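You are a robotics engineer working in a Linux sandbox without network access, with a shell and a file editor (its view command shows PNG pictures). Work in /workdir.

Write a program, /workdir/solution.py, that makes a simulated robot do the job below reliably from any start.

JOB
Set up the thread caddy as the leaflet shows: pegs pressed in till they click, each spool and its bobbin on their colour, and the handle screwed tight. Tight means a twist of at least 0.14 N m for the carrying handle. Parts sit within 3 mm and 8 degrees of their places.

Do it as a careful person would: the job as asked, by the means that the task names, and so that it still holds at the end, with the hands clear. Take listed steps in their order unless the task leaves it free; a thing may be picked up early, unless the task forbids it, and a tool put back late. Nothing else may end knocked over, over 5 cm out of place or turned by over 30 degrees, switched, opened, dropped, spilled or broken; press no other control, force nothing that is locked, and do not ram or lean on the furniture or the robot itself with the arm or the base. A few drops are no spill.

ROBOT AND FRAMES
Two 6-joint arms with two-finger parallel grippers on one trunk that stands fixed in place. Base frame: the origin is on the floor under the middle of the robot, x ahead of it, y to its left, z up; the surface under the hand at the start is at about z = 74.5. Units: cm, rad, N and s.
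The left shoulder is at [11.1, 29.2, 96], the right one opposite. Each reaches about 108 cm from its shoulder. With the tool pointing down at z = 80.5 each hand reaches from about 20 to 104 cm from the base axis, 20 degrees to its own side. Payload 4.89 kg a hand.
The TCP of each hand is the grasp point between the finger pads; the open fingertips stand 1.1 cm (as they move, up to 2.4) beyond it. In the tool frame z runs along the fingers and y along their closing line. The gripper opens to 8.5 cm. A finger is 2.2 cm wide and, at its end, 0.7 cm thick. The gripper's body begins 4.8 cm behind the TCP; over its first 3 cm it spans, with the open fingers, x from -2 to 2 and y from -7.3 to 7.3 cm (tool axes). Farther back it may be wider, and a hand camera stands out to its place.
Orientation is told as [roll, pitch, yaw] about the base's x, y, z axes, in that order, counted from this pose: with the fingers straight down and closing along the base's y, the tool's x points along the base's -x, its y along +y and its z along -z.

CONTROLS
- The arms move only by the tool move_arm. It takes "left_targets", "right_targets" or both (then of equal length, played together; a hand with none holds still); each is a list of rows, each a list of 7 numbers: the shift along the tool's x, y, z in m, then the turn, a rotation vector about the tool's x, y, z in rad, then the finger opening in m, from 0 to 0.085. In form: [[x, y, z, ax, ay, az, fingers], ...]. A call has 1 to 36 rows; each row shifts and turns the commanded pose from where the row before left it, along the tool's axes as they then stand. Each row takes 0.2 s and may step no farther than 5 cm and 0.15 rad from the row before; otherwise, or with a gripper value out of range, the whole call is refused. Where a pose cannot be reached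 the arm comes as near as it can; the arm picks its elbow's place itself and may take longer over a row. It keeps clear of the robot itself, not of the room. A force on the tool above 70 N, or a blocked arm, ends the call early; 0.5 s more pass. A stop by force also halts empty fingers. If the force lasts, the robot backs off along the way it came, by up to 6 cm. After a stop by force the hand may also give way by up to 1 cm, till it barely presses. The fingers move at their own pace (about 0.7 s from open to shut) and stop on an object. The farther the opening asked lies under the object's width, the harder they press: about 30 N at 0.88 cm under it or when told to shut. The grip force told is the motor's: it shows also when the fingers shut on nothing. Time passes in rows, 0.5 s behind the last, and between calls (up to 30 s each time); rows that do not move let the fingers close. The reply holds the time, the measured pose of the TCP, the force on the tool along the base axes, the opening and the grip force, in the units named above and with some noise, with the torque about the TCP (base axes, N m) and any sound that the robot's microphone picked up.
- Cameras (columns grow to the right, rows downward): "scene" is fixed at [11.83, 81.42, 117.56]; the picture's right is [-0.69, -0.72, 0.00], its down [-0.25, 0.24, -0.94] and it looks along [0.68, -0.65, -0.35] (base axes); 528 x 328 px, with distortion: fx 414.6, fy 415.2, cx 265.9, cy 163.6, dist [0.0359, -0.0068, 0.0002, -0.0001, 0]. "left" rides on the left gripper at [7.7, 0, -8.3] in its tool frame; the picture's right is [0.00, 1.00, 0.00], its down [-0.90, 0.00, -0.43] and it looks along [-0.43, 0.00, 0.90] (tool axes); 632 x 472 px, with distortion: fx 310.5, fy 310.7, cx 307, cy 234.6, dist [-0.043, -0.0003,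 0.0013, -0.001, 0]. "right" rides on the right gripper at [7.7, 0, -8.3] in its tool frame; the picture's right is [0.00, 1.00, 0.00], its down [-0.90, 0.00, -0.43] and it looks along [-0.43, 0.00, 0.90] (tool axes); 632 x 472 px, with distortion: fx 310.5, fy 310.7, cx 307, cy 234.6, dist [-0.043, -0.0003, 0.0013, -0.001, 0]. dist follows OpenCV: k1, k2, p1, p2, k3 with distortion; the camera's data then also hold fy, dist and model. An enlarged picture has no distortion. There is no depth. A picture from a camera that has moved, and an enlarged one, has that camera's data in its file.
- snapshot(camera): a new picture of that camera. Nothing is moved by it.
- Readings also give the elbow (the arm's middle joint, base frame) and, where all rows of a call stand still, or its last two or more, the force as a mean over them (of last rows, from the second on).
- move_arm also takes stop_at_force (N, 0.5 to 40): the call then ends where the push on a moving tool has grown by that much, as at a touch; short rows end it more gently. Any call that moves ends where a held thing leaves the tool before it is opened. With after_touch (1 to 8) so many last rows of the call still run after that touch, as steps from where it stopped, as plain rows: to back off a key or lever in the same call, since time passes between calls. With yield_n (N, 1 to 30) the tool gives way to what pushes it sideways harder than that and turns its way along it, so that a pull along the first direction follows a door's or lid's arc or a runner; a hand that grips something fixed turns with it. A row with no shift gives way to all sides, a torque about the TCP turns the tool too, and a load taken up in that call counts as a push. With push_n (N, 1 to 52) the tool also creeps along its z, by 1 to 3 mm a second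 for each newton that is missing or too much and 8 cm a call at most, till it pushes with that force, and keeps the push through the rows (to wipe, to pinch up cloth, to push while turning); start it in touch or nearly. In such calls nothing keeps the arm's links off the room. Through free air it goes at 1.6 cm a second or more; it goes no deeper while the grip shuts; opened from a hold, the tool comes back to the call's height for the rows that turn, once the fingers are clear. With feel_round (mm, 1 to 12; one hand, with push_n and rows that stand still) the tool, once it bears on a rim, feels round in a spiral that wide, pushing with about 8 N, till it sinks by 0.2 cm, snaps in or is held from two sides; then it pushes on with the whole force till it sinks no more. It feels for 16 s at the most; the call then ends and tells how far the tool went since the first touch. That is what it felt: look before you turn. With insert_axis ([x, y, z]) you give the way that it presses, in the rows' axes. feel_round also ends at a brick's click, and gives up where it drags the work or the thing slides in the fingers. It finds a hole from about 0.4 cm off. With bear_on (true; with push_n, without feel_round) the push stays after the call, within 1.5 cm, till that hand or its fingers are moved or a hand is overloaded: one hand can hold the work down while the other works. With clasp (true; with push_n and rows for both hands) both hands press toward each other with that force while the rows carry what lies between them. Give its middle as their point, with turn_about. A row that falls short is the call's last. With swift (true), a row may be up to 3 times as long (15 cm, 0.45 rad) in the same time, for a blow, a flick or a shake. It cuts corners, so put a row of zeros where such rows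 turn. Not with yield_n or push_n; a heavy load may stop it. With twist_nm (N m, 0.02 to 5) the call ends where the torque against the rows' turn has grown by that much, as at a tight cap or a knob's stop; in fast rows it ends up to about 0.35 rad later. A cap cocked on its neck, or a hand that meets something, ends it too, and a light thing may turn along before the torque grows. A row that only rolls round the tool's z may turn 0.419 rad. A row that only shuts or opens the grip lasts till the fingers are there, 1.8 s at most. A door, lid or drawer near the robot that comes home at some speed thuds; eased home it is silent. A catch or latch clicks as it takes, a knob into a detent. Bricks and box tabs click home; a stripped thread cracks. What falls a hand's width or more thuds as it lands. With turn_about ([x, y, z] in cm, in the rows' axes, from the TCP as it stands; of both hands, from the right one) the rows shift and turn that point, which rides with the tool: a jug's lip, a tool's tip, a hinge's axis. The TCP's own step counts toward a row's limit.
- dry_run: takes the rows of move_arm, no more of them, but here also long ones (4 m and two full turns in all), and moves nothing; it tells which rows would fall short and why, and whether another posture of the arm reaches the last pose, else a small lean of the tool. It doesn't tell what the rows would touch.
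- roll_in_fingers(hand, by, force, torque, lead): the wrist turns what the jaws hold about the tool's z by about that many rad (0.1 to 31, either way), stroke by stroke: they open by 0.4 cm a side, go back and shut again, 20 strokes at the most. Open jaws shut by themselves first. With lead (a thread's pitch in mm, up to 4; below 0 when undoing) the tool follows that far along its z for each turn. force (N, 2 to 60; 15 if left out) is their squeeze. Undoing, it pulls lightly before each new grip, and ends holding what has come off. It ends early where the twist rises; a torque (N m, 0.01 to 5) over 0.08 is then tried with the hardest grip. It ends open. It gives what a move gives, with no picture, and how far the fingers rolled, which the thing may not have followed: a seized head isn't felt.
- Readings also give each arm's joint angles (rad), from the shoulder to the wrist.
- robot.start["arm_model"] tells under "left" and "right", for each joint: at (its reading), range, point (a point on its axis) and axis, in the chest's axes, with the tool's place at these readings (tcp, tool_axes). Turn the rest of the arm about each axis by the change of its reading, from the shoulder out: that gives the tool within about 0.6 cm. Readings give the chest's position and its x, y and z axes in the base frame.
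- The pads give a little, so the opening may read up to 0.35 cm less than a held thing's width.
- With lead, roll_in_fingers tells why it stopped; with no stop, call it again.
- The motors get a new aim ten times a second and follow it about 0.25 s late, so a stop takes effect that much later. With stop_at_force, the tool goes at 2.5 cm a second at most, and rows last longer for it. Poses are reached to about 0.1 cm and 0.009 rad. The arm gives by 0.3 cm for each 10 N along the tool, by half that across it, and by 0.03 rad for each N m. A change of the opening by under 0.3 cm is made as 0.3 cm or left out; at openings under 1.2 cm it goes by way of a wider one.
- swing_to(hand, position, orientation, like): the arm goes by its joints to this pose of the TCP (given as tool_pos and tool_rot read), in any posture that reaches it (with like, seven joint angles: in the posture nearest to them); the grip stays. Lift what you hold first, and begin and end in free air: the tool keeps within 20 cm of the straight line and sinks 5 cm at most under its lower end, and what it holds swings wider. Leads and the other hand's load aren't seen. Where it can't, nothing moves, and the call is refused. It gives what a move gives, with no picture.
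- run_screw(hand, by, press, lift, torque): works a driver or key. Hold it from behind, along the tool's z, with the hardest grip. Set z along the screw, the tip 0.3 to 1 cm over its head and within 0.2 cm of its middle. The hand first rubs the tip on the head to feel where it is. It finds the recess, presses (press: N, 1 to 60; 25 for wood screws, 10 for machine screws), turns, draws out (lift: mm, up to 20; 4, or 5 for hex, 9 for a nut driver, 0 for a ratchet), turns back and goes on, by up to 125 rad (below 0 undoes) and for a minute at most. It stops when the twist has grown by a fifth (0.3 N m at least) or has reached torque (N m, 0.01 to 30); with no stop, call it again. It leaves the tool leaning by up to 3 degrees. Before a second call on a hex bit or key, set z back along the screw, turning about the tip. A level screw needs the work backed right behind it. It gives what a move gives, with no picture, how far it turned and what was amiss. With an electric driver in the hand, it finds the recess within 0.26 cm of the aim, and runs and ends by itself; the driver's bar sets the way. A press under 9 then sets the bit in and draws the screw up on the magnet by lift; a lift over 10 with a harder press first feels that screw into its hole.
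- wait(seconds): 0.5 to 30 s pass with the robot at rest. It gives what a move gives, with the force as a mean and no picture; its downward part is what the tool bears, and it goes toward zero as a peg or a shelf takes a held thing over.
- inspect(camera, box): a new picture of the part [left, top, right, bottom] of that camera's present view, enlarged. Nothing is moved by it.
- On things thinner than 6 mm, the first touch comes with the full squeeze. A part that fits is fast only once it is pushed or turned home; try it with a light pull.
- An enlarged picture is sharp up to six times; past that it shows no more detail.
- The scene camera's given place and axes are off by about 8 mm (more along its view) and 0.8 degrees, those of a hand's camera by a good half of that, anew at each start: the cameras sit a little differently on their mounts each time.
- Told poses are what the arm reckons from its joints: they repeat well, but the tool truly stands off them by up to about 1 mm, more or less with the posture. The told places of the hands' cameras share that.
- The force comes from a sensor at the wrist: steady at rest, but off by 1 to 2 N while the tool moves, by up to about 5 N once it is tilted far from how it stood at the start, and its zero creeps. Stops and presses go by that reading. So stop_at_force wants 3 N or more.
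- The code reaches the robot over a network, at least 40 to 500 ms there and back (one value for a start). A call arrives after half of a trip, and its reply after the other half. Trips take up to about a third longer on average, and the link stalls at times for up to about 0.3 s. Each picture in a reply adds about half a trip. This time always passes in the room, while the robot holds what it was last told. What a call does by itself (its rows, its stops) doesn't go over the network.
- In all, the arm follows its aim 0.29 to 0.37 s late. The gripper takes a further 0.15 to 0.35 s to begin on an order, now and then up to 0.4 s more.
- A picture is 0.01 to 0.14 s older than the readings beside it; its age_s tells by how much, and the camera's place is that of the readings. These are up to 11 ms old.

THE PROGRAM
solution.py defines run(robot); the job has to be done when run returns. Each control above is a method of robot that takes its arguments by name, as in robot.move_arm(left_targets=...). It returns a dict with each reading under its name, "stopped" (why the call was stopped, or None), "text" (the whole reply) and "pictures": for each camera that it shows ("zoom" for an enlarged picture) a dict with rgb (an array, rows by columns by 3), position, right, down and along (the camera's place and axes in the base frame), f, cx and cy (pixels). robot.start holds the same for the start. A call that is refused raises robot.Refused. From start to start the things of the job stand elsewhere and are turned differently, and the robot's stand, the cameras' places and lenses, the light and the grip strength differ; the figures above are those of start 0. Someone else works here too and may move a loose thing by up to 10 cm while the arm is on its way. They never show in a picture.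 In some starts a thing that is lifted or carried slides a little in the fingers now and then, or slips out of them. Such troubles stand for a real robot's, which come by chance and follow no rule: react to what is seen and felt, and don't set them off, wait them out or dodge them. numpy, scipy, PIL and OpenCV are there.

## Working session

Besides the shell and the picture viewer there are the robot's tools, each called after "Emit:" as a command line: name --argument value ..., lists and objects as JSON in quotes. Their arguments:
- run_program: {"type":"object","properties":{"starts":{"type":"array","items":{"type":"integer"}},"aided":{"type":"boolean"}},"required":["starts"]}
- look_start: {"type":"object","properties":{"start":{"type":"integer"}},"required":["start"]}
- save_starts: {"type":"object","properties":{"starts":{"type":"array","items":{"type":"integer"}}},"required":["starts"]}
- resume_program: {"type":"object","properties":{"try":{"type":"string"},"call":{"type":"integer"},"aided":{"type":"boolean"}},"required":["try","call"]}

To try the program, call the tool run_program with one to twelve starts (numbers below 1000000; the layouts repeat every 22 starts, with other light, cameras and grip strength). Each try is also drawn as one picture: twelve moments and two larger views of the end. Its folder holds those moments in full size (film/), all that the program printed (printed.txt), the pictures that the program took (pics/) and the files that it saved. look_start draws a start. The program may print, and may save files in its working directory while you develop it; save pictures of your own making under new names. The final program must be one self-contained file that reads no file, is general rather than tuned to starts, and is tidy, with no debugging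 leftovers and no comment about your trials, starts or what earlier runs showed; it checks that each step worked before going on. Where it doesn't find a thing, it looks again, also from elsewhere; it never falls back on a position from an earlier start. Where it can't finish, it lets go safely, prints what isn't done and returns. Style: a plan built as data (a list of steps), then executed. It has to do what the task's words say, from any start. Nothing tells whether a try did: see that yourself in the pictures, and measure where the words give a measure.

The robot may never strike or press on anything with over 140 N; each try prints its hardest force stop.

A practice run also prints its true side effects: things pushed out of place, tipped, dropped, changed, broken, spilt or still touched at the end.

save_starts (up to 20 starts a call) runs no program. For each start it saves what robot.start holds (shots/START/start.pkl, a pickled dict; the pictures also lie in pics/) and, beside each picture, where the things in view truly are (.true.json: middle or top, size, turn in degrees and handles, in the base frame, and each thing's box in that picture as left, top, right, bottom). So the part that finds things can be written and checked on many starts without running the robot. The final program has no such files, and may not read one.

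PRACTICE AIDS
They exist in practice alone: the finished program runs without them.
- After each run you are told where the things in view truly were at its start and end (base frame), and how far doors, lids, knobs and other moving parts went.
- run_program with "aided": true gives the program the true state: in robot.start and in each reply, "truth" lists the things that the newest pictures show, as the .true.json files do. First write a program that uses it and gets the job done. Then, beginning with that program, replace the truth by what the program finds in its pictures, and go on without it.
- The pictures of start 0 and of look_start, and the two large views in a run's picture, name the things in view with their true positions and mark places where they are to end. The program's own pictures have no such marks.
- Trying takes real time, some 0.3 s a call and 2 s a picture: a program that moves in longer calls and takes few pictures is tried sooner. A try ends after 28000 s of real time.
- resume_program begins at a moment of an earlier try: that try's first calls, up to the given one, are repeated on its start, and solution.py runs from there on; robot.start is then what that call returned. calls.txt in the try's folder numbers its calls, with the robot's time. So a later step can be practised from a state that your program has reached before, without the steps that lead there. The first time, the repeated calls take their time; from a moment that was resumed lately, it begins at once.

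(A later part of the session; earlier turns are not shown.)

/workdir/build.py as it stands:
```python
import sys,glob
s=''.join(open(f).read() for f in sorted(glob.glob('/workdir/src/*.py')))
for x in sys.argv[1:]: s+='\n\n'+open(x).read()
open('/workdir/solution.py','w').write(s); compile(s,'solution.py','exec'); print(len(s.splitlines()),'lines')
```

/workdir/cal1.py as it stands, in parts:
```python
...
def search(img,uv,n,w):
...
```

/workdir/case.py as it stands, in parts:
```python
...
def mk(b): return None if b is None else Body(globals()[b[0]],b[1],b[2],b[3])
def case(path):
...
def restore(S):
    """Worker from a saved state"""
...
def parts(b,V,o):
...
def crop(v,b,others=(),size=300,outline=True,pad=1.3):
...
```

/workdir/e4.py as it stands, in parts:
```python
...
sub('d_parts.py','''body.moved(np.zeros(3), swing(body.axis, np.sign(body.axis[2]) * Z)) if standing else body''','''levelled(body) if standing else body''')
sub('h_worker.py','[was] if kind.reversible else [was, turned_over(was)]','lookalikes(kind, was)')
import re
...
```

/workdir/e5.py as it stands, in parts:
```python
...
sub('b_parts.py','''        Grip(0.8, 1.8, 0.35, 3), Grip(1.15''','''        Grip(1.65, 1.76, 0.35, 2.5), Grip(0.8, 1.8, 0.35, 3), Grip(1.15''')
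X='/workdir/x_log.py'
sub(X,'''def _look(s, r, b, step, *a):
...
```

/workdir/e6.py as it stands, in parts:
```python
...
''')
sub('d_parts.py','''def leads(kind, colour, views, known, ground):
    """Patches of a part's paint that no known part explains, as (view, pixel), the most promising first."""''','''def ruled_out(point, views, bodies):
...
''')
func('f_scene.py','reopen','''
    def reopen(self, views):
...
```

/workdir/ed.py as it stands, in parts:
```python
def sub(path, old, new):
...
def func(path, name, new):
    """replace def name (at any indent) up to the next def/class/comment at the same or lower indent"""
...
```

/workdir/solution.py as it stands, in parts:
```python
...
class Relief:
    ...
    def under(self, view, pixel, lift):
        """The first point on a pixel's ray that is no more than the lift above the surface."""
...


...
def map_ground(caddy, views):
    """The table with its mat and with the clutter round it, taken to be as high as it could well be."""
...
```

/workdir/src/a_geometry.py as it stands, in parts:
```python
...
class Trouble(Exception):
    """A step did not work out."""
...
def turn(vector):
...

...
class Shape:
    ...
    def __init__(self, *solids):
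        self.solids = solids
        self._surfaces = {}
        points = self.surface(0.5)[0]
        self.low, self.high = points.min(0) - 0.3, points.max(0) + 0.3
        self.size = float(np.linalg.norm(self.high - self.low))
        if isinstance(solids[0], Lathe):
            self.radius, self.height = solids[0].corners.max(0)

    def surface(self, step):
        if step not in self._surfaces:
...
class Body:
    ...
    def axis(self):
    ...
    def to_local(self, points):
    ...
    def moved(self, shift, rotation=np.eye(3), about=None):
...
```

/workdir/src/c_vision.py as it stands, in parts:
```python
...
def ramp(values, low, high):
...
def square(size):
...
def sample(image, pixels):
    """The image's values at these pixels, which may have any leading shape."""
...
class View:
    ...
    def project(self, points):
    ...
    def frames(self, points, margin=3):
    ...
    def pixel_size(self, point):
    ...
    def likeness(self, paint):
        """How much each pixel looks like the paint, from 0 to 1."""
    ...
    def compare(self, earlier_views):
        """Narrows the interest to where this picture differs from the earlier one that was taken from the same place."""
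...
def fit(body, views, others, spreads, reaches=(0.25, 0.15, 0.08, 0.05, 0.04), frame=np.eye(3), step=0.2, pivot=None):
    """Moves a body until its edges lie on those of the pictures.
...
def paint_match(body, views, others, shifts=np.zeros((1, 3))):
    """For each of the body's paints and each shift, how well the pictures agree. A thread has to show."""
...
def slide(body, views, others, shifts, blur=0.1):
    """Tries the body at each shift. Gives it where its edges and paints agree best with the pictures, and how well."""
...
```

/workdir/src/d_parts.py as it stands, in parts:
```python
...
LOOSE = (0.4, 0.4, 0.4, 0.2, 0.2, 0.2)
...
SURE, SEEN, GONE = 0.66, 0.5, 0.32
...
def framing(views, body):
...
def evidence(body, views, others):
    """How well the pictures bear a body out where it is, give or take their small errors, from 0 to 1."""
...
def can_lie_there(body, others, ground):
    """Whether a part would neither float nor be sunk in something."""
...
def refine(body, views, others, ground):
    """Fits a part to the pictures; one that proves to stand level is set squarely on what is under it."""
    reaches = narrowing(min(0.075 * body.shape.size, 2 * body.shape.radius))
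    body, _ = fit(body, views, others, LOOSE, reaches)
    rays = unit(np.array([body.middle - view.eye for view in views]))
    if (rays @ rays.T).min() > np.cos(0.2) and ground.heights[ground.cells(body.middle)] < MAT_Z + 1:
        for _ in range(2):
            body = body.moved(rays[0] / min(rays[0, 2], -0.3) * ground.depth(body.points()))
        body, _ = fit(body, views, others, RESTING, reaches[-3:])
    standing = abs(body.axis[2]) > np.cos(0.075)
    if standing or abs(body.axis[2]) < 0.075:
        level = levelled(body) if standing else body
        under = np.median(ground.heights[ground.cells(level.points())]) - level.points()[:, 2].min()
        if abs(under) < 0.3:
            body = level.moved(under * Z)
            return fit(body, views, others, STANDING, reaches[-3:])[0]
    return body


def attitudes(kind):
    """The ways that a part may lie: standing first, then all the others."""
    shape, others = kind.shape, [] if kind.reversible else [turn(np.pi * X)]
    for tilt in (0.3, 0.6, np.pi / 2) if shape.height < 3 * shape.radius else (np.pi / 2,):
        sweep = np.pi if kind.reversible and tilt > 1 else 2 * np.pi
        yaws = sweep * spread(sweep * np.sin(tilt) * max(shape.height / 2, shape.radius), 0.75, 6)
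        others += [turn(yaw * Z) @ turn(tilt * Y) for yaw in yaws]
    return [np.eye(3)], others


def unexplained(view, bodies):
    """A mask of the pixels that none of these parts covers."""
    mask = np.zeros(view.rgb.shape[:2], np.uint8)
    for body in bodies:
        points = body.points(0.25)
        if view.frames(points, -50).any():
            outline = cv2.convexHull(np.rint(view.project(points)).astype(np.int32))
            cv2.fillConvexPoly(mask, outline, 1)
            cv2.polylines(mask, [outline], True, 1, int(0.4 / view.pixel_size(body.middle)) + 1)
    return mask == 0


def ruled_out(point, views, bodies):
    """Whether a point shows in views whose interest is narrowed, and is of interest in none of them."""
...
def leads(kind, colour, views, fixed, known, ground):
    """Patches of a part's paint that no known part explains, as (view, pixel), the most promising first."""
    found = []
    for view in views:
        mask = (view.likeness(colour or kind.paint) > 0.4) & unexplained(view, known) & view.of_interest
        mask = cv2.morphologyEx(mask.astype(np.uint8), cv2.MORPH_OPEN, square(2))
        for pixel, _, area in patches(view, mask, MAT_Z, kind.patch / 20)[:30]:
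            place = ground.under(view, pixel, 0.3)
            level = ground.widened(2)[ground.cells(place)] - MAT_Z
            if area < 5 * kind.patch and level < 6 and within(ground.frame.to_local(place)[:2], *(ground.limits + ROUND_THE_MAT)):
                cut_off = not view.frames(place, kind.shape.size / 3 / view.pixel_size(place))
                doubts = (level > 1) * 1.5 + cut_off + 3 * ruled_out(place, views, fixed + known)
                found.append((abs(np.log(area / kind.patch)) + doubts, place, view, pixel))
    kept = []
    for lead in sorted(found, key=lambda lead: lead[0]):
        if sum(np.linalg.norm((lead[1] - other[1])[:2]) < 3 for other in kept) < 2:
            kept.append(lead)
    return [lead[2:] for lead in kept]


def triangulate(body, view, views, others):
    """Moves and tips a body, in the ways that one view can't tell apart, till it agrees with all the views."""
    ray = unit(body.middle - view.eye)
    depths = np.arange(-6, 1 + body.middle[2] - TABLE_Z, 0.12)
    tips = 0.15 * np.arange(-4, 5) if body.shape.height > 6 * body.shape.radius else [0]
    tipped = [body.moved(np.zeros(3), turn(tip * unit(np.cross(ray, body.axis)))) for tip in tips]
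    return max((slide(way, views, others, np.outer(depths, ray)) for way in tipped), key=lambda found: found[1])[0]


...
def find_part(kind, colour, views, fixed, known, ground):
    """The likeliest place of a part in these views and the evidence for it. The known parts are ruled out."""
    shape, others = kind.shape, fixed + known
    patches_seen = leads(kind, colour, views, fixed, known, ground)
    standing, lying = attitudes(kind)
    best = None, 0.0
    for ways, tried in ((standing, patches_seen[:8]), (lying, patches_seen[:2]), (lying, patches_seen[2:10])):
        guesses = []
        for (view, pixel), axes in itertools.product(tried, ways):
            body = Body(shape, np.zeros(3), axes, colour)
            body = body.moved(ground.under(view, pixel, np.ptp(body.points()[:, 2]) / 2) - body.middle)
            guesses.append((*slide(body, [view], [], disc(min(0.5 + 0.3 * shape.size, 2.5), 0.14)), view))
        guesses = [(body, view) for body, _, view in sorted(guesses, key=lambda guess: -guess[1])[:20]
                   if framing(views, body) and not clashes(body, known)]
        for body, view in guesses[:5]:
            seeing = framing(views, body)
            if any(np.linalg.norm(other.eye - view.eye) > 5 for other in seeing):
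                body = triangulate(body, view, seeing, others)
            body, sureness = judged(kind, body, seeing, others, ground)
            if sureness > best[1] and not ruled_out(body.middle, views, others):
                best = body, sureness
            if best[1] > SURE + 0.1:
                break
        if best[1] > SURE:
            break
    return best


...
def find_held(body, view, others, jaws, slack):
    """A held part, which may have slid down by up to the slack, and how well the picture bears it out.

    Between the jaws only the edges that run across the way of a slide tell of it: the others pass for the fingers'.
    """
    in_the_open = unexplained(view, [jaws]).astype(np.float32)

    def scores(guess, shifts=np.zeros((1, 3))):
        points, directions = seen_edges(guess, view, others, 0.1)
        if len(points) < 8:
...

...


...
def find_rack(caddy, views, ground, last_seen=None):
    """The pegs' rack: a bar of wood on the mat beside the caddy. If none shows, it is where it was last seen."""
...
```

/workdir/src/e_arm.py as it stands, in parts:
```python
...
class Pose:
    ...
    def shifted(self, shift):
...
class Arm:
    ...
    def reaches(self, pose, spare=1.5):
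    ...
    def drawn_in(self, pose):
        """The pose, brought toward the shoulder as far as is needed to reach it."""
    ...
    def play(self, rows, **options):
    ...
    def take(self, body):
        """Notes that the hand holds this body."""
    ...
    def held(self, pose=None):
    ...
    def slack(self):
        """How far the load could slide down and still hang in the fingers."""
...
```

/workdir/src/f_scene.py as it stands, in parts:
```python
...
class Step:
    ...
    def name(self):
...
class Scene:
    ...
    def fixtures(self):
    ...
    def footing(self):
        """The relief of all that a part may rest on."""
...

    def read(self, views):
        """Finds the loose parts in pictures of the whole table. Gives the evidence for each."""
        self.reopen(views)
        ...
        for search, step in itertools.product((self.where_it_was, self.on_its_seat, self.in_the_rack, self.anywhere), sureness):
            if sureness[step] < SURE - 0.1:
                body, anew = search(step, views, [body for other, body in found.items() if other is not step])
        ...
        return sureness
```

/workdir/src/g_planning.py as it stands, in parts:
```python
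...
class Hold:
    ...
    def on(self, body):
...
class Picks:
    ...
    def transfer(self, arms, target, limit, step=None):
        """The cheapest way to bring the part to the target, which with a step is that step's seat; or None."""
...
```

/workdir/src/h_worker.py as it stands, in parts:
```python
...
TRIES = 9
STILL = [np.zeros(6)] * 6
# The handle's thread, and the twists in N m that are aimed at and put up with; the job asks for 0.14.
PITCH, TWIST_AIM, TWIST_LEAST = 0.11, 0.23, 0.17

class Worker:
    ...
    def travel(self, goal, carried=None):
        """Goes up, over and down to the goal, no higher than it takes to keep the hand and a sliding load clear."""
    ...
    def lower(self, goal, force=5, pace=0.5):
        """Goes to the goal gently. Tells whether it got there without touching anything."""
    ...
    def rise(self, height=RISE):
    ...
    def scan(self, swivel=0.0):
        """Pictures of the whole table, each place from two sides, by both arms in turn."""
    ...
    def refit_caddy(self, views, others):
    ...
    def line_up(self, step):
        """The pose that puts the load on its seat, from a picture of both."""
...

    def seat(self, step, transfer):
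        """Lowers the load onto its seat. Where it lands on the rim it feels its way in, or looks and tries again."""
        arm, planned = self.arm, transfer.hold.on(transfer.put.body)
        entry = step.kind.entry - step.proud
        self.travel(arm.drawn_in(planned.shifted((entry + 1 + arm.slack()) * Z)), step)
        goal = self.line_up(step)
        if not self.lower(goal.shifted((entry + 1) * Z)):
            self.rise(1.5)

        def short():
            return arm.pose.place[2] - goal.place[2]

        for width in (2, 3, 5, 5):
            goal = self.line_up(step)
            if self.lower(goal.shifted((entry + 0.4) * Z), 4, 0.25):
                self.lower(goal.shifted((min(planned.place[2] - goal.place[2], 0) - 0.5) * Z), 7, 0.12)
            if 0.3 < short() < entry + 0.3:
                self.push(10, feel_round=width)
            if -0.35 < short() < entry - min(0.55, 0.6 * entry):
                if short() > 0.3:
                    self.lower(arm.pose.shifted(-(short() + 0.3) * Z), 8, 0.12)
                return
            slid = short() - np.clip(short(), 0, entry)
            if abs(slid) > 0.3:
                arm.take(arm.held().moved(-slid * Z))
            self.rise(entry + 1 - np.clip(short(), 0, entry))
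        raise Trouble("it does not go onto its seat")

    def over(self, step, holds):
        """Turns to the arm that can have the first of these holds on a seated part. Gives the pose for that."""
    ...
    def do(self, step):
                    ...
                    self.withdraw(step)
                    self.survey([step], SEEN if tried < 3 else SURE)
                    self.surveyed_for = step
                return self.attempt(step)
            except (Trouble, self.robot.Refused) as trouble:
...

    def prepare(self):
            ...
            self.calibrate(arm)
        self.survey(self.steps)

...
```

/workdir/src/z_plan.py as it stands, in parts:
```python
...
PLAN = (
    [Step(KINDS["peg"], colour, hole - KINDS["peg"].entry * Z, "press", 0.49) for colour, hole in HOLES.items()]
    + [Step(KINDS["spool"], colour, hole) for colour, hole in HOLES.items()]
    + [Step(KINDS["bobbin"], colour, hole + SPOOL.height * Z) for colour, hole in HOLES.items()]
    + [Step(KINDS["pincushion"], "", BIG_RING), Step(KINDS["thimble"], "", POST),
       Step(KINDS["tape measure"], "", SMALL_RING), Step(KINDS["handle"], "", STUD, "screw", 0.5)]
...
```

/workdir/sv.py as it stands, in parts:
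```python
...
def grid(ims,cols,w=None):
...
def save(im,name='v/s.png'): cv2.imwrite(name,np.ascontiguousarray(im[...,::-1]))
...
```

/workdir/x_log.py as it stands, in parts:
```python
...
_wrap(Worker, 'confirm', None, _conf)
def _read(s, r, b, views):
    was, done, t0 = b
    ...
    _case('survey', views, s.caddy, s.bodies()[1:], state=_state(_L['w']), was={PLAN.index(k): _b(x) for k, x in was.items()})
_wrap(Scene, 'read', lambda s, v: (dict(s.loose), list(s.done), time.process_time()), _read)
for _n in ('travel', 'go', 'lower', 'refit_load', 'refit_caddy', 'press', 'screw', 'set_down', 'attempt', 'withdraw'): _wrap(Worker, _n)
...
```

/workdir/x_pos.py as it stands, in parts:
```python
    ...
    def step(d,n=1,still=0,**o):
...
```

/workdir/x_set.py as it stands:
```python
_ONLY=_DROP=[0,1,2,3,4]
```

View /workdir/v/s.png

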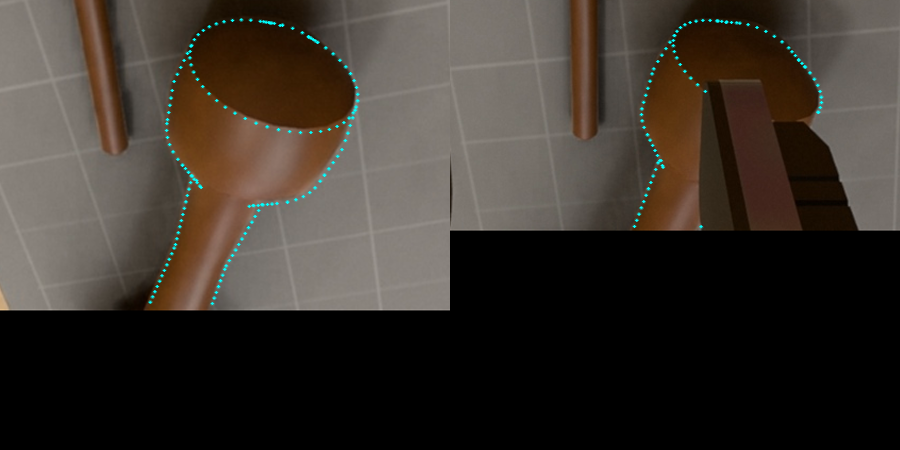

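```bash
cd /workdir && export OMP_NUM_THREADS=1 OPENBLAS_NUM_THREADS=1 && cat > e7.py <<'EOF'
from ed import *
sub('a_geometry.py','''            self.radius, self.height = solids[0].corners.max(0)
''','''            self.radius, self.height = solids[0].corners.max(0)
            self.slender = self.height > 3 * self.radius
''')
sub('d_parts.py','''    body, _ = fit(body, views, others, LOOSE, reaches)
''','''    body, _ = fit(body, views, others, LOOSE, reaches)
    if body.shape.slender:
        body, _ = slide(body, views, others, np.outer(np.arange(-3, 3, 0.06), body.axis))
        body, _ = fit(body, views, others, LOOSE, reaches[-3:])
''')
sub('d_parts.py','''    for tilt in (0.3, 0.6, np.pi / 2) if shape.height < 3 * shape.radius else (np.pi / 2,):''','''    for tilt in (np.pi / 2,) if shape.slender else (0.3, 0.6, np.pi / 2):''')
sub('d_parts.py','''max(shape.height / 2, shape.radius), 0.75, 6)''','''max(shape.height / 2, shape.radius), min(shape.radius, 0.75), 6)''')
sub('d_parts.py','''if body.shape.height > 6 * body.shape.radius else [0]''','''if body.shape.slender else [0]''')
func('d_parts.py','judged','''
def is_double(body, views, others):
    """Whether a body shows in all the views just where another of its shape does."""
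    twins = [other for other in others if other.shape is body.shape and other.colour == body.colour]
    points = body.points(0.5)
    return bool(twins) and all(sample(unexplained(view, twins), view.project(points)).mean() < 0.3 for view in views)


def runs_on(body, views):
    """How far, from 0 to 1, a slender part's paint goes on past an end, as that of a seam or a shadow would."""
    here, *beyond = paint_match(body, views, [], np.outer([0, -0.5, 0.5], body.shape.height * body.axis)).mean(0)
    return ramp(max(beyond) / max(here, 0.01), 0.65, 0.95) * body.shape.slender


def judged(kind, body, views, others, ground):
    """A part fitted to the pictures, and the evidence for it."""
    body = refine(body, views, others, ground)
    if is_double(body, views, others) or not can_lie_there(body, others, ground):
        return body, 0.0
    upright = (abs(body.axis[2]) if kind.reversible else body.axis[2]) > 0.99
    return body, evidence(body, views, others) * (1 if upright else 0.9 - 0.25 * runs_on(body, views))
''')
sub('d_parts.py','''    """A mask of the pixels that none of these parts covers."""
    mask = np.zeros(view.rgb.shape[:2], np.uint8)''','''    """A mask of the pixels that none of these parts covers."""
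    mask = np.ones(view.rgb.shape[:2], np.uint8)''')
sub('d_parts.py','''            cv2.fillConvexPoly(mask, outline, 1)
            cv2.polylines(mask, [outline], True, 1, int(0.4 / view.pixel_size(body.middle)) + 1)
    return mask == 0''','''            cv2.fillConvexPoly(mask, outline, 0)
            cv2.polylines(mask, [outline], True, 0, int(0.4 / max(view.pixel_size(body.middle), 0.01)) + 1)
    return mask''')
sub('d_parts.py','''        mask = (view.likeness(colour or kind.paint) > 0.4) & unexplained(view, known) & view.of_interest
        mask = cv2.morphologyEx(mask.astype(np.uint8), cv2.MORPH_OPEN, square(2))''','''        mask = unexplained(view, known) * (view.likeness(colour or kind.paint) > 0.4) * view.of_interest
        mask = cv2.morphologyEx(mask, cv2.MORPH_OPEN, square(2))''')
sub('d_parts.py','''unexplained(view, [jaws]).astype(np.float32)''','''unexplained(view, [jaws])''')
sub('f_scene.py','''    def read(self, views):
        """Finds the loose parts in pictures of the whole table. Gives the evidence for each."""''','''    def read(self, views, doubted=None):
        """Finds the loose parts in pictures of the whole table, and gives the evidence for each.

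        The doubted step's part is searched for even if something like it shows where it was.
        """''')
sub('f_scene.py','if sureness[step] < SURE - 0.1:','if sureness[step] < (SURE + 0.1 if step is doubted else SURE - 0.1):')
func('h_worker.py','survey','''
    def survey(self, doubted=None, enough=SEEN):
        """Looks over the table, from other sides too while the evidence for the doubted part, or else any, is not enough."""
        scene, views = self.scene, []
        for swivel in (0.0, -1.5, 0.8, -0.8):
            for view in self.scan(swivel):
                view.compare(self.first_views)
                views.append(view)
            self.first_views = self.first_views or list(views)
            scene.ground = scene.ground or map_ground(scene.caddy, views)
            self.refit_caddy(sorted(views, key=lambda view: -view.frames(scene.caddy.points(0.5)).mean())[:3], [])
            scene.rack = find_rack(scene.caddy, views, scene.ground, scene.rack)
            if all(sureness > enough for step, sureness in scene.read(views, doubted).items() if doubted in (step, None)):
                break
        self.surveyed_for = doubted
''')
sub('h_worker.py','''                    self.survey([step], SEEN if tried < 3 else SURE)
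                    self.surveyed_for = step
''','''                    self.survey(step, min(SEEN + 0.05 * tried, SURE))
''')
sub('h_worker.py','self.survey(self.steps)','self.survey()')
func('h_worker.py','seat','''
    def seat(self, step, transfer):
        """Lowers the load onto its seat. Where it lands on the rim, it is lifted, looked at, and tried a little aside."""
        arm, planned = self.arm, transfer.hold.on(transfer.put.body)
        entry = step.kind.entry - step.proud
        self.travel(arm.drawn_in(planned.shifted((entry + 1 + arm.slack()) * Z)), step)
        goal = self.line_up(step)
        if not self.lower(goal.shifted((entry + 1) * Z)):
            self.rise(1.5)

        def short():
            return arm.pose.place[2] - goal.place[2]

        for aside in NUDGES:
            goal = self.line_up(step).shifted(turn(planned.yaw * Z) @ aside)
            past = goal.shifted((min(planned.place[2] - goal.place[2], 0) - 0.5) * Z)
            if self.lower(goal.shifted((entry + 0.4) * Z), 4, 0.25):
                self.lower(past, 7, 0.12)
            for _ in range(2):
                if 0.3 < short() < entry - 0.2:
                    self.lower(past, 8, 0.12)
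            if -0.35 < short() < entry - min(0.55, 0.6 * entry):
                return
            slid = short() - np.clip(short(), 0, entry)
            if abs(slid) > 0.3:
                arm.take(arm.held().moved(-slid * Z))
            self.rise(entry + 1 - np.clip(short(), 0, entry))
        raise Trouble("it does not go onto its seat")
''')
sub('h_worker.py','''STILL = [np.zeros(6)] * 6
''','''STILL = [np.zeros(6)] * 6
NUDGES = [0.16 * way for way in (0 * X, X, -X, Y, -Y, 2 * X, -2 * X, X + Y, -X - Y, X - Y, Y - X)]
''')
func('h_worker.py','push','''
    def push(self, force):
        """Presses straight down. Gives the reply."""
        return self.arm.play(STILL, push_n=force, insert_axis=(-Z @ self.arm.pose.axes).tolist())
''')
X='/workdir/x_log.py'
sub(X,'def _read(s, r, b, views):','def _read(s, r, b, views, *a):')
sub(X,"lambda s, v: (dict(s.loose)","lambda s, *a: (dict(s.loose)")
EOF
python e7.py && python build.py x_log.py x_drop.py x_set.py && cat > td.py <<'EOF'
"""re-read the first survey after each drop; prints where the dropped part is found, and where it was picked next"""
from case import *
import time,os,re,multiprocessing as mp
def cases(pat):
    for d in sorted(glob.glob('runs/'+pat)):
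        fs=sorted(glob.glob(d+'/*_survey.pkl')); k=0; dropped=False; lines=open(d+'/log.txt').read().splitlines()
        for i,l in enumerate(lines):
            if 'FORCED' in l or 'slipped' in l: dropped=True
            if re.match(r'\d+s (read|survey)',l):
                if dropped:
                    nxt=next((x for x in lines[i:] if ' pick ' in x),''); m=re.search(r'at (\[.*?\])',nxt)
                    yield fs[k],fs[0],m and m.group(1)
                k+=1; dropped=False
def one(c):
    f,f0,nxt=c; D=case(f); sc=restore(D['state']).scene; first=case(f0)['views'][:16]; st=PLAN[D['step']]
    if 'was' in D: sc.loose={PLAN[k]:mk(b) for k,b in D['was'].items()}
    else: sc.loose.pop(st,0)
    V=D['views'][:16]
    for v in V: v.compare(first)
    t=time.time(); r=sc.read(V,st); b=sc.loose.get(st); p=sc.caddy.to_local(b.middle) if b else np.zeros(3)
    d=np.linalg.norm(p-np.array(nxt[1:-1].split(),float)) if nxt else 9
    im=[crop(v,b,size=200,pad=1.6) for v in (framing(V,b)*2)[:2]] if b and (d>.4 or r[st]<.6) else []
    return f"{f[5:-11]} {st.kind.name[:3]} {time.time()-t:.0f}s e{r[st]:.2f} d{d:.1f}"+(f" {p.round(1)} next {nxt}" if im else ''),im
if __name__=='__main__':
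    cv2.setNumThreads(1); ims=[]
    with mp.Pool(2) as p:
        for r,im in p.imap(one,[c for a in sys.argv[1:] for c in cases(a)]): print(r,flush=True); ims+=im
    if ims: save(grid(ims,6))
EOF
python td.py '023*' '022*'
```

```text
2184 lines
023_start0/0087 peg 15s e0.63 d0.1
023_start0/0155 peg 10s e0.72 d0.1
023_start0/0219 peg 10s e0.78 d0.0
023_start0/0287 peg 10s e0.70 d0.0
023_start0/0354 peg 10s e0.70 d0.2
023_start16/0085 peg 9s e0.75 d0.1
023_start16/0297 peg 10s e0.66 d1.2 [ 3.9 18.4  1.2] next [ 4.5 18.2  0.3]
023_start16/0519 peg 10s e0.80 d0.7 [-4.2  2.3  3.5] next [-4.9  2.2  3.4]
023_start16/0712 peg 11s e0.73 d0.1
023_start16/0775 peg 11s e0.74 d21.5 [ -5.5 -11.8   3.4] next [-19.3   4.6   4.3]
023_start5/0084 peg 14s e0.00 d10.7 [-19.4   9.    4.3] next [-8.8 10.1  3.1]
023_start5/0368 peg 27s e0.56 d0.2 [-7.   9.3  3.1] next [-7.   9.4  3.2]
023_start5/0432 peg 16s e0.00 d8.9 [-19.3  -4.4   4.3] next [-19.3   4.5   4.3]
023_start5/0531 peg 26s e0.00 d7.4 [-19.3  -8.9   4.2] next [-13.7  -4.8   1.9]
023_start9/0086 peg 11s e0.75 d0.1
023_start9/0153 peg 9s e0.76 d0.1
023_start9/0245 peg 9s e0.80 d0.2
023_start9/0310 peg 10s e0.75 d0.1
023_start9/0397 peg 10s e0.77 d0.1
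022_start38/0137 peg 12s e0.94 d9.0 [-19.3  -4.5   4.2] next None
022_start43/0301 spo 4s e0.82 d9.0 [-6.  32.6  2.2] next None
022_start43/0480 thi 6s e0.00 d9.0
022_start46/0455 peg 26s e0.69 d9.0 [ -5.3 -22.9   0.1] next None
022_start46/0520 peg 26s e0.69 d9.0 [ -5.2 -23.    0.1] next None
022_start46/0677 peg 26s e0.73 d9.0 [-2.2 31.3  0.3] next None
022_start46/0864 peg 25s e0.68 d9.0 [-2.1 31.9  0.1] next None
```

View /workdir/v/s.png

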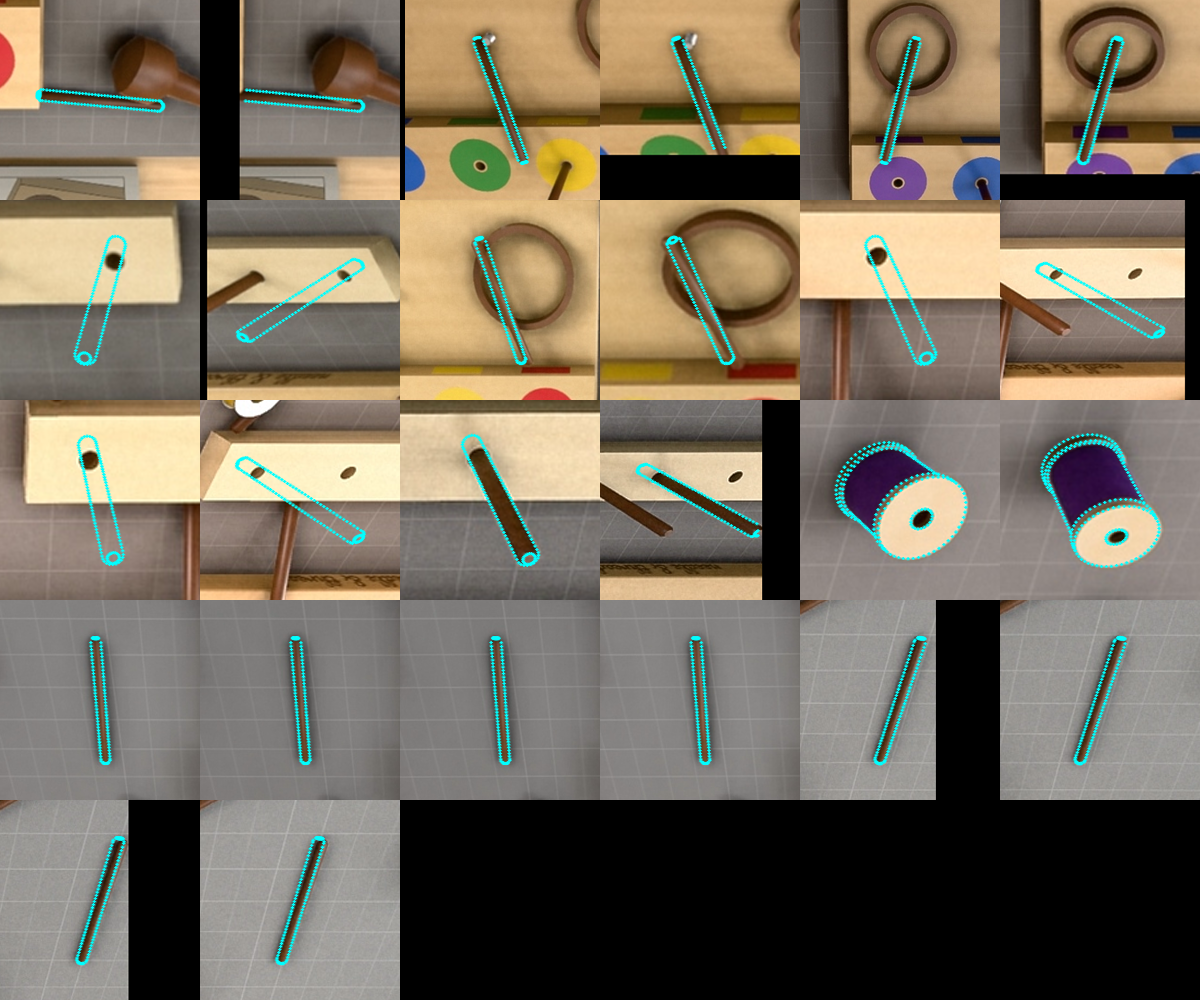

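```bash
cd /workdir && export OMP_NUM_THREADS=1 OPENBLAS_NUM_THREADS=1 && cat > te.py <<'EOF'
from case import *
import os,dev
ims=[]
for f in sys.argv[1:]:
    f=f'runs/{f}_survey.pkl'; D=case(f); sc=restore(D['state']).scene; st=PLAN[D['step']]; sc.loose={PLAN[k]:mk(b) for k,b in D['was'].items()}
    first=case(sorted(glob.glob(os.path.dirname(f)+'/*_survey.pkl'))[0])['views'][:16]; V=D['views'][:16]
    for v in V: v.compare(first)
    known=sc.parts(but=st); Ls=leads(st.kind,st.thread,V,sc.fixtures(),known,sc.footing())
    print(f,[(V.index(v),sc.caddy.to_local(sc.footing().under(v,p,.3))[:2].round(0).tolist()) for v,p in Ls[:10]])
    j=judged
    def jj(k,b,vs,o,g):
        r=j(k,b,vs,o,g)
        e=evidence(r[0],vs,o)
        if e>.35: print('   ',sc.caddy.to_local(b.middle),'->',sc.caddy.to_local(r[0].middle),r[0].axis,f"{len(vs)}v e{e:.2f} j{r[1]:.2f} on{runs_on(r[0],vs):.1f}",ruled_out(r[0].middle,V,o))
        return r
    dev.judged=jj; find_part(st.kind,st.thread,V,sc.fixtures(),known,sc.footing()); dev.judged=j
    for v in list(dict.fromkeys([v for v,_ in Ls]+V))[:2]:
        a=v.rgb.copy(); m=(v.likeness(st.thread or st.kind.paint)>.4)
        b=np.dstack([m*255,(m&v.of_interest)*255,v.of_interest*200]).astype(np.uint8); ims+=[a,b]
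save(grid(ims,4,330))
EOF
python te.py 023_start5/0084 023_start5/0432 023_start5/0531
```

```text
runs/023_start5/0084_survey.pkl [(8, [2.0, 20.0]), (9, [2.0, 20.0]), (15, [5.0, 13.0]), (8, [6.0, 13.0]), (5, [-6.0, 10.0]), (8, [-9.0, 10.0]), (10, [-19.0, 9.0]), (13, [-19.0, 9.0]), (12, [3.0, 15.0])]
    [-11.3    9.53   7.54] -> [-11.33   9.57   8.05] [-0.39  0.46  0.8 ] 3v e0.44 j0.00 on0.3 False
    [ 3.96 17.01  2.22] -> [ 5.19 15.62  0.3 ] [-0.29  0.57  0.77] 3v e0.50 j0.45 on0.0 False
    [-5.32 10.57  3.78] -> [-6.15  8.82  1.21] [0.45 0.49 0.74] 3v e0.47 j0.00 on0.1 False
    [-19.77   5.76   0.27] -> [-19.63   5.42   1.44] [ 0.07 -0.39  0.92] 2v e0.45 j0.33 on0.6 False
    [ 0.61 21.97  1.19] -> [-0.12 21.68  3.62] [-0.25 -0.04  0.97] 3v e0.45 j0.30 on0.9 False
    [ 2.99 19.5   2.61] -> [ 2.88 19.57  2.92] [ 0.15  0.91 -0.38] 4v e0.66 j0.00 on0.5 False
    [ 3.05 19.53  2.51] -> [ 4.36 16.6   2.38] [-0.22  0.96  0.16] 4v e0.64 j0.43 on0.9 False
    [ 3.84 18.87  0.89] -> [ 4.01 18.9   1.27] [ 0.18  0.98 -0.01] 3v e0.60 j0.00 on0.2 False
    [ 3.84 18.89  0.89] -> [ 4.   18.89  1.26] [ 0.17  0.98 -0.02] 3v e0.60 j0.00 on0.3 False
    [ 2.77 18.9   1.92] -> [ 2.99 18.85  1.67] [-0.24  0.92 -0.32] 4v e0.55 j0.40 on0.7 False
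    [-20.15   6.96  -0.3 ] -> [-20.41   6.15   0.09] [ 0.41  0.74 -0.54] 2v e0.62 j0.00 on0.2 False
    [ 2.28 18.22  4.54] -> [ 2.35 18.22  4.42] [-0.16  0.98  0.08] 2v e0.62 j0.00 on0.1 False
    [-9.    9.94  2.87] -> [-9.14 10.04  3.14] [-0.98  0.17  0.14] 4v e0.68 j0.54 on0.4 False
    [ 3.73 16.9   3.2 ] -> [ 3.42 17.57  3.22] [-0.33  0.88  0.34] 2v e0.57 j0.43 on0.6 False
    [ 4.32 16.59  2.68] -> [ 4.22 16.6   2.75] [-0.21  0.97  0.08] 2v e0.62 j0.41 on1.0 False
runs/023_start5/0432_survey.pkl [(7, [5.0, 13.0]), (0, [2.0, 20.0]), (10, [-13.0, -3.0]), (1, [2.0, 20.0]), (10, [-13.0, -5.0]), (0, [-3.0, 1.0]), (7, [9.0, 13.0]), (0, [5.0, 12.0]), (0, [9.0, 15.0]), (8, [-3.0, 1.0])]
    [ 5.61 15.31 -0.12] -> [ 5.72 15.49  0.06] [-0.39  0.39  0.84] 3v e0.62 j0.40 on1.0 False
    [-11.57  -5.09   2.55] -> [-12.78  -5.6    0.75] [0.66 0.08 0.75] 4v e0.43 j0.35 on0.4 False
    [ 6.52 13.88 -0.03] -> [ 6.69 13.55 -0.53] [-0.24  0.41  0.88] 3v e0.65 j0.00 on0.5 False
    [ 3.15 14.65  1.73] -> [ 2.79 14.64  2.33] [ 0.72 -0.2   0.66] 2v e0.57 j0.00 on0.5 False
    [ 1.67 18.4   4.07] -> [ 1.67 18.61  4.04] [0.01 0.96 0.28] 4v e0.49 j0.44 on0.0 False
    [ 2.33 18.81  2.64] -> [ 2.37 18.64  2.74] [-0.48  0.87  0.12] 4v e0.56 j0.37 on0.9 False
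    [ 2.19 19.17  3.14] -> [ 2.58 18.1   3.74] [-0.02  0.93 -0.36] 4v e0.58 j0.47 on0.3 False
    [ 2.63 18.88  2.12] -> [ 3.02 18.23  2.99] [-0.06  0.94 -0.34] 4v e0.65 j0.00 on0.3 False
    [-12.54  -0.89   1.17] -> [-12.45  -1.05   0.84] [ 0.39  0.83 -0.41] 5v e0.65 j0.00 on0.5 False
    [-5.16 -0.95  3.33] -> [-5.2  -0.91  3.34] [-0.89  0.34 -0.29] 6v e0.83 j0.00 on0.0 False
    [ 9.92 17.17 -1.28] -> [ 9.73 17.17 -0.97] [0.18 0.98 0.08] 3v e0.75 j0.00 on1.0 True
    [-12.52  -0.99   0.98] -> [-12.41  -1.1    0.74] [ 0.38  0.84 -0.39] 5v e0.64 j0.00 on0.5 False
    [ 2.58 18.86  2.12] -> [ 2.68 18.66  1.96] [-0.51  0.85  0.08] 4v e0.55 j0.00 on0.8 False
runs/023_start5/0531_survey.pkl [(5, [-25.0, -7.0]), (2, [-24.0, -8.0]), (15, [5.0, 13.0]), (9, [2.0, 20.0]), (8, [2.0, 20.0]), (2, [-13.0, -5.0]), (2, [-13.0, -3.0]), (5, [-21.0, -10.0]), (13, [-3.0, 1.0]), (8, [5.0, 12.0])]
    [ 5.67 15.43 -0.13] -> [ 5.91 15.52 -0.12] [-0.38  0.43  0.82] 3v e0.62 j0.41 on1.0 False
    [-11.42  -4.97   2.75] -> [-12.88  -5.37   1.05] [0.69 0.06 0.73] 4v e0.43 j0.37 on0.2 False
    [ 0.68 21.98  1.4 ] -> [ 0.93 21.95  1.2 ] [-0.32 -0.01  0.95] 3v e0.45 j0.29 on1.0 False
    [-24.23  -8.18   0.17] -> [-24.28  -8.23   0.32] [-0.73  0.68 -0.01] 2v e0.78 j0.51 on1.0 False
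    [-24.23  -8.03   0.06] -> [-24.28  -8.23   0.32] [-0.73  0.68 -0.01] 2v e0.77 j0.50 on1.0 False
    [-26.73  -6.99   0.34] -> [-24.26  -8.16   0.05] [-0.75  0.66  0.08] 2v e0.70 j0.46 on1.0 False
    [-24.23  -8.18   0.17] -> [-24.28  -8.23   0.32] [-0.73  0.68 -0.01] 2v e0.78 j0.51 on1.0 False
    [-26.66  -6.96   0.17] -> [-24.29  -8.24   0.33] [-0.73  0.68 -0.01] 2v e0.73 j0.47 on1.0 False
    [ 2.65 18.86  2.12] -> [ 3.07 18.19  2.54] [ 0.09  0.74 -0.67] 4v e0.58 j0.00 on0.2 False
    [ 4.54 19.44 -1.37] -> [ 3.23 20.54  0.02] [-0.5   0.71  0.5 ] 4v e0.52 j0.00 on1.0 False
    [-12.66  -0.82   1.17] -> [-12.29  -1.51   0.35] [0.04 0.89 0.46] 5v e0.57 j0.00 on0.2 False
    [ 2.47 18.82  2.43] -> [ 2.03 19.06  2.95] [-0.18  0.9  -0.41] 4v e0.58 j0.00 on0.6 False
```

View /workdir/v/s.png

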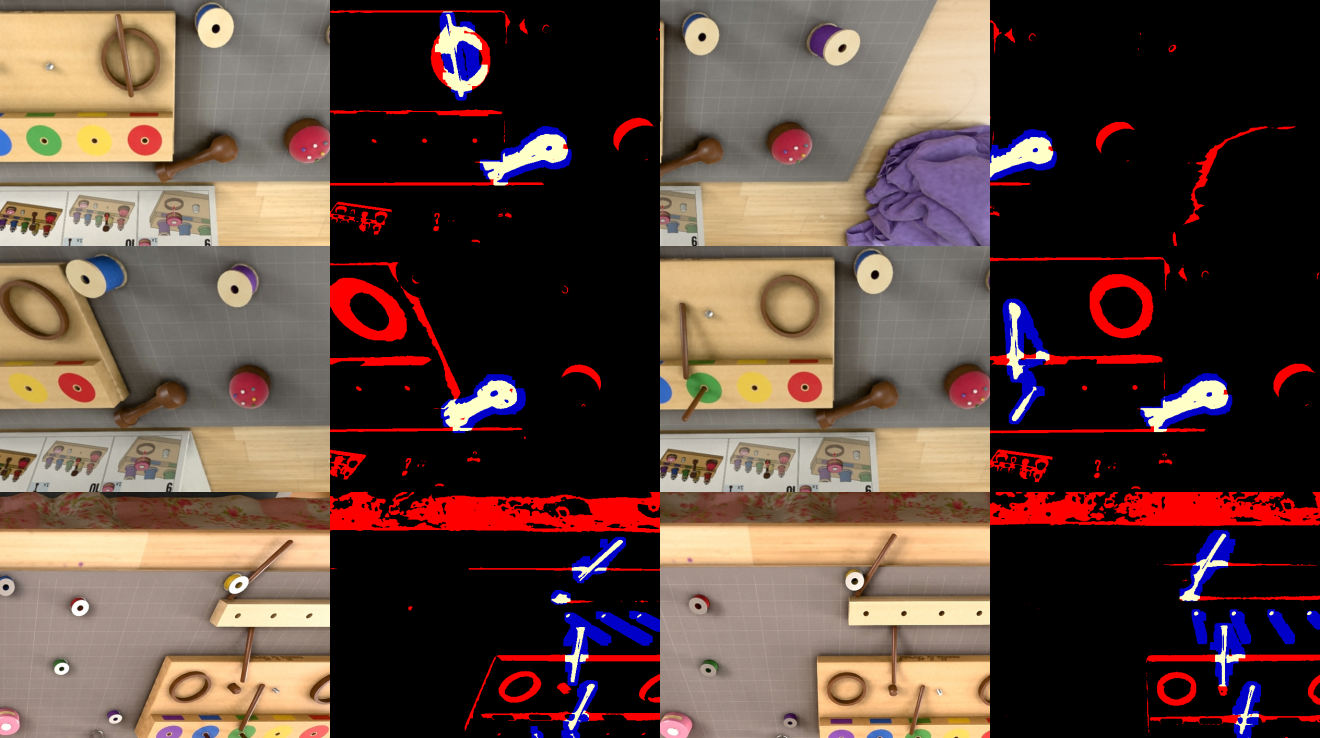

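```bash
cd /workdir && export OMP_NUM_THREADS=1 OPENBLAS_NUM_THREADS=1 && cat > e8.py <<'EOF'
from ed import *
func('d_parts.py','runs_on','')
func('d_parts.py','judged','''
def judged(kind, body, views, others, ground):
    """A part fitted to the pictures, and the evidence for it. A line that runs on past a slender part's end counts less."""
    body = refine(body, views, others, ground)
    if is_double(body, views, others) or not can_lie_there(body, others, ground):
        return body, 0.0
    sureness = evidence(body, views, others)
    if (abs(body.axis[2]) if kind.reversible else body.axis[2]) > 0.99:
        return body, sureness
    if body.shape.slender and sureness > SEEN:
        beyond = max(evidence(body.moved(side * body.shape.height * body.axis), views, []) for side in (-0.5, 0.5))
        sureness *= 1 - 0.25 * ramp(beyond / sureness, 0.75, 1)
    return body, 0.9 * sureness
''')
sub('d_parts.py','''    for ways, tried in ((standing, patches_seen[:8]), (lying, patches_seen[:2]), (lying, patches_seen[2:10])):''','''    for ways, tried in [(standing, patches_seen[:8])] + [(lying, [patch]) for patch in patches_seen[:10]]:''')
sub('d_parts.py','''[:20]
                   if framing''','''[:10]
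                   if framing''')
sub('d_parts.py','for body, view in guesses[:5]:','for body, view in guesses[:2 + len(tried)]:')
sub('d_parts.py','doubts = (level > 1) * 1.5 + cut_off','doubts = (level > 1) * (1.5 if view.of_interest is True else 0) + cut_off')
import re
s=open('/workdir/src/d_parts.py').read(); s=re.sub(r'\n\n\n\n+','\n\n\n',s); open('/workdir/src/d_parts.py','w').write(s)
EOF
python e8.py && python build.py x_log.py x_drop.py x_set.py && sed -i 's/ on{runs_on(r\[0\],vs):.1f}//' te.py && python td.py '023*' && python t15.py | tail -1
```

```text
2183 lines
023_start0/0087 peg 15s e0.66 d0.1
023_start0/0155 peg 11s e0.72 d0.1
023_start0/0219 peg 10s e0.78 d0.0
023_start0/0287 peg 10s e0.68 d0.0
023_start0/0354 peg 12s e0.70 d0.2
023_start16/0085 peg 9s e0.75 d0.1
023_start16/0297 peg 12s e0.70 d1.2 [ 3.9 18.4  1.2] next [ 4.5 18.2  0.3]
023_start16/0519 peg 9s e0.80 d0.7 [-4.2  2.3  3.5] next [-4.9  2.2  3.4]
023_start16/0712 peg 10s e0.73 d0.1
023_start16/0775 peg 11s e0.79 d21.5 [ -5.5 -11.8   3.4] next [-19.3   4.6   4.3]
023_start5/0084 peg 16s e0.73 d0.1
023_start5/0368 peg 34s e0.73 d0.1
023_start5/0432 peg 13s e0.68 d11.4 [-13.5  -5.    1.8] next [-19.3   4.5   4.3]
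023_start5/0531 peg 17s e0.69 d0.2
023_start9/0086 peg 10s e0.81 d0.1
023_start9/0153 peg 9s e0.76 d0.1
023_start9/0245 peg 10s e0.80 d0.2
023_start9/0310 peg 11s e0.82 d0.1
023_start9/0397 peg 10s e0.80 d0.1
0.7414551079632795 [-2.57  0.8   4.13] [-1.   -0.02  0.01]
```

```bash
cd /workdir && export OMP_NUM_THREADS=1 OPENBLAS_NUM_THREADS=1 && python tf.py | grep '!\|pegs0.[0-6]' | cut -c1-220; printf '_ONLY=_DROP=[15,16,17,18]\n' > x_set.py && python build.py x_log.py x_drop.py x_set.py
```

```text
8 1/18s rack[-19.27   0.  ] pegs0.84 spop e0.63 d0.31 t84/90 4s | !boby e0.42 d0.26 t19/0 3s
10 1/10s rack[-19.21   0.03] pegs0.84 !bobg e0.74 d0.31 t14/0 0s | bobp e0.84 d0.19 t8/0 0s
11 1/11s rack[-19.29   0.06] pegs0.88 !boby e0.76 d0.70 t5/0 1s
14 1/14s rack[-19.25   0.03] pegs0.87 !boby e0.43 d0.14 t15/27 4s | !bobb e0.73 d0.27 t13/0 0s
17 1/16s rack[-19.26  -0.01] pegs0.84 pin e0.84 d0.25 t0/0 0s | tap e0.84 d0.28 t0/0 0s | bobr e0.65 d0.10 t0/0 2s | !boby e0.74 d0.36 t13/0 0s | bobg e0.65 d0.07 t0/0 1s | bobb e0.60 d0.22 t5/0 2s
19 1/14s rack[-19.24   0.04] pegs0.85 !bobr e0.43 d0.28 t19/0 2s | boby e0.77 d0.17 t5/0 0s | bobg e0.63 d0.14 t27/26 2s
21 1/23s rack[-19.28   0.01] pegs0.84 spob e0.65 d0.07 t0/0 5s | boby e0.44 d0.18 t19/24 4s | bobb e0.64 d0.11 t5/0 1s | bobp e0.72 d0.15 t5/0 0s | !thi e0.56 d0.04 t180/0 4s
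2183 lines
```

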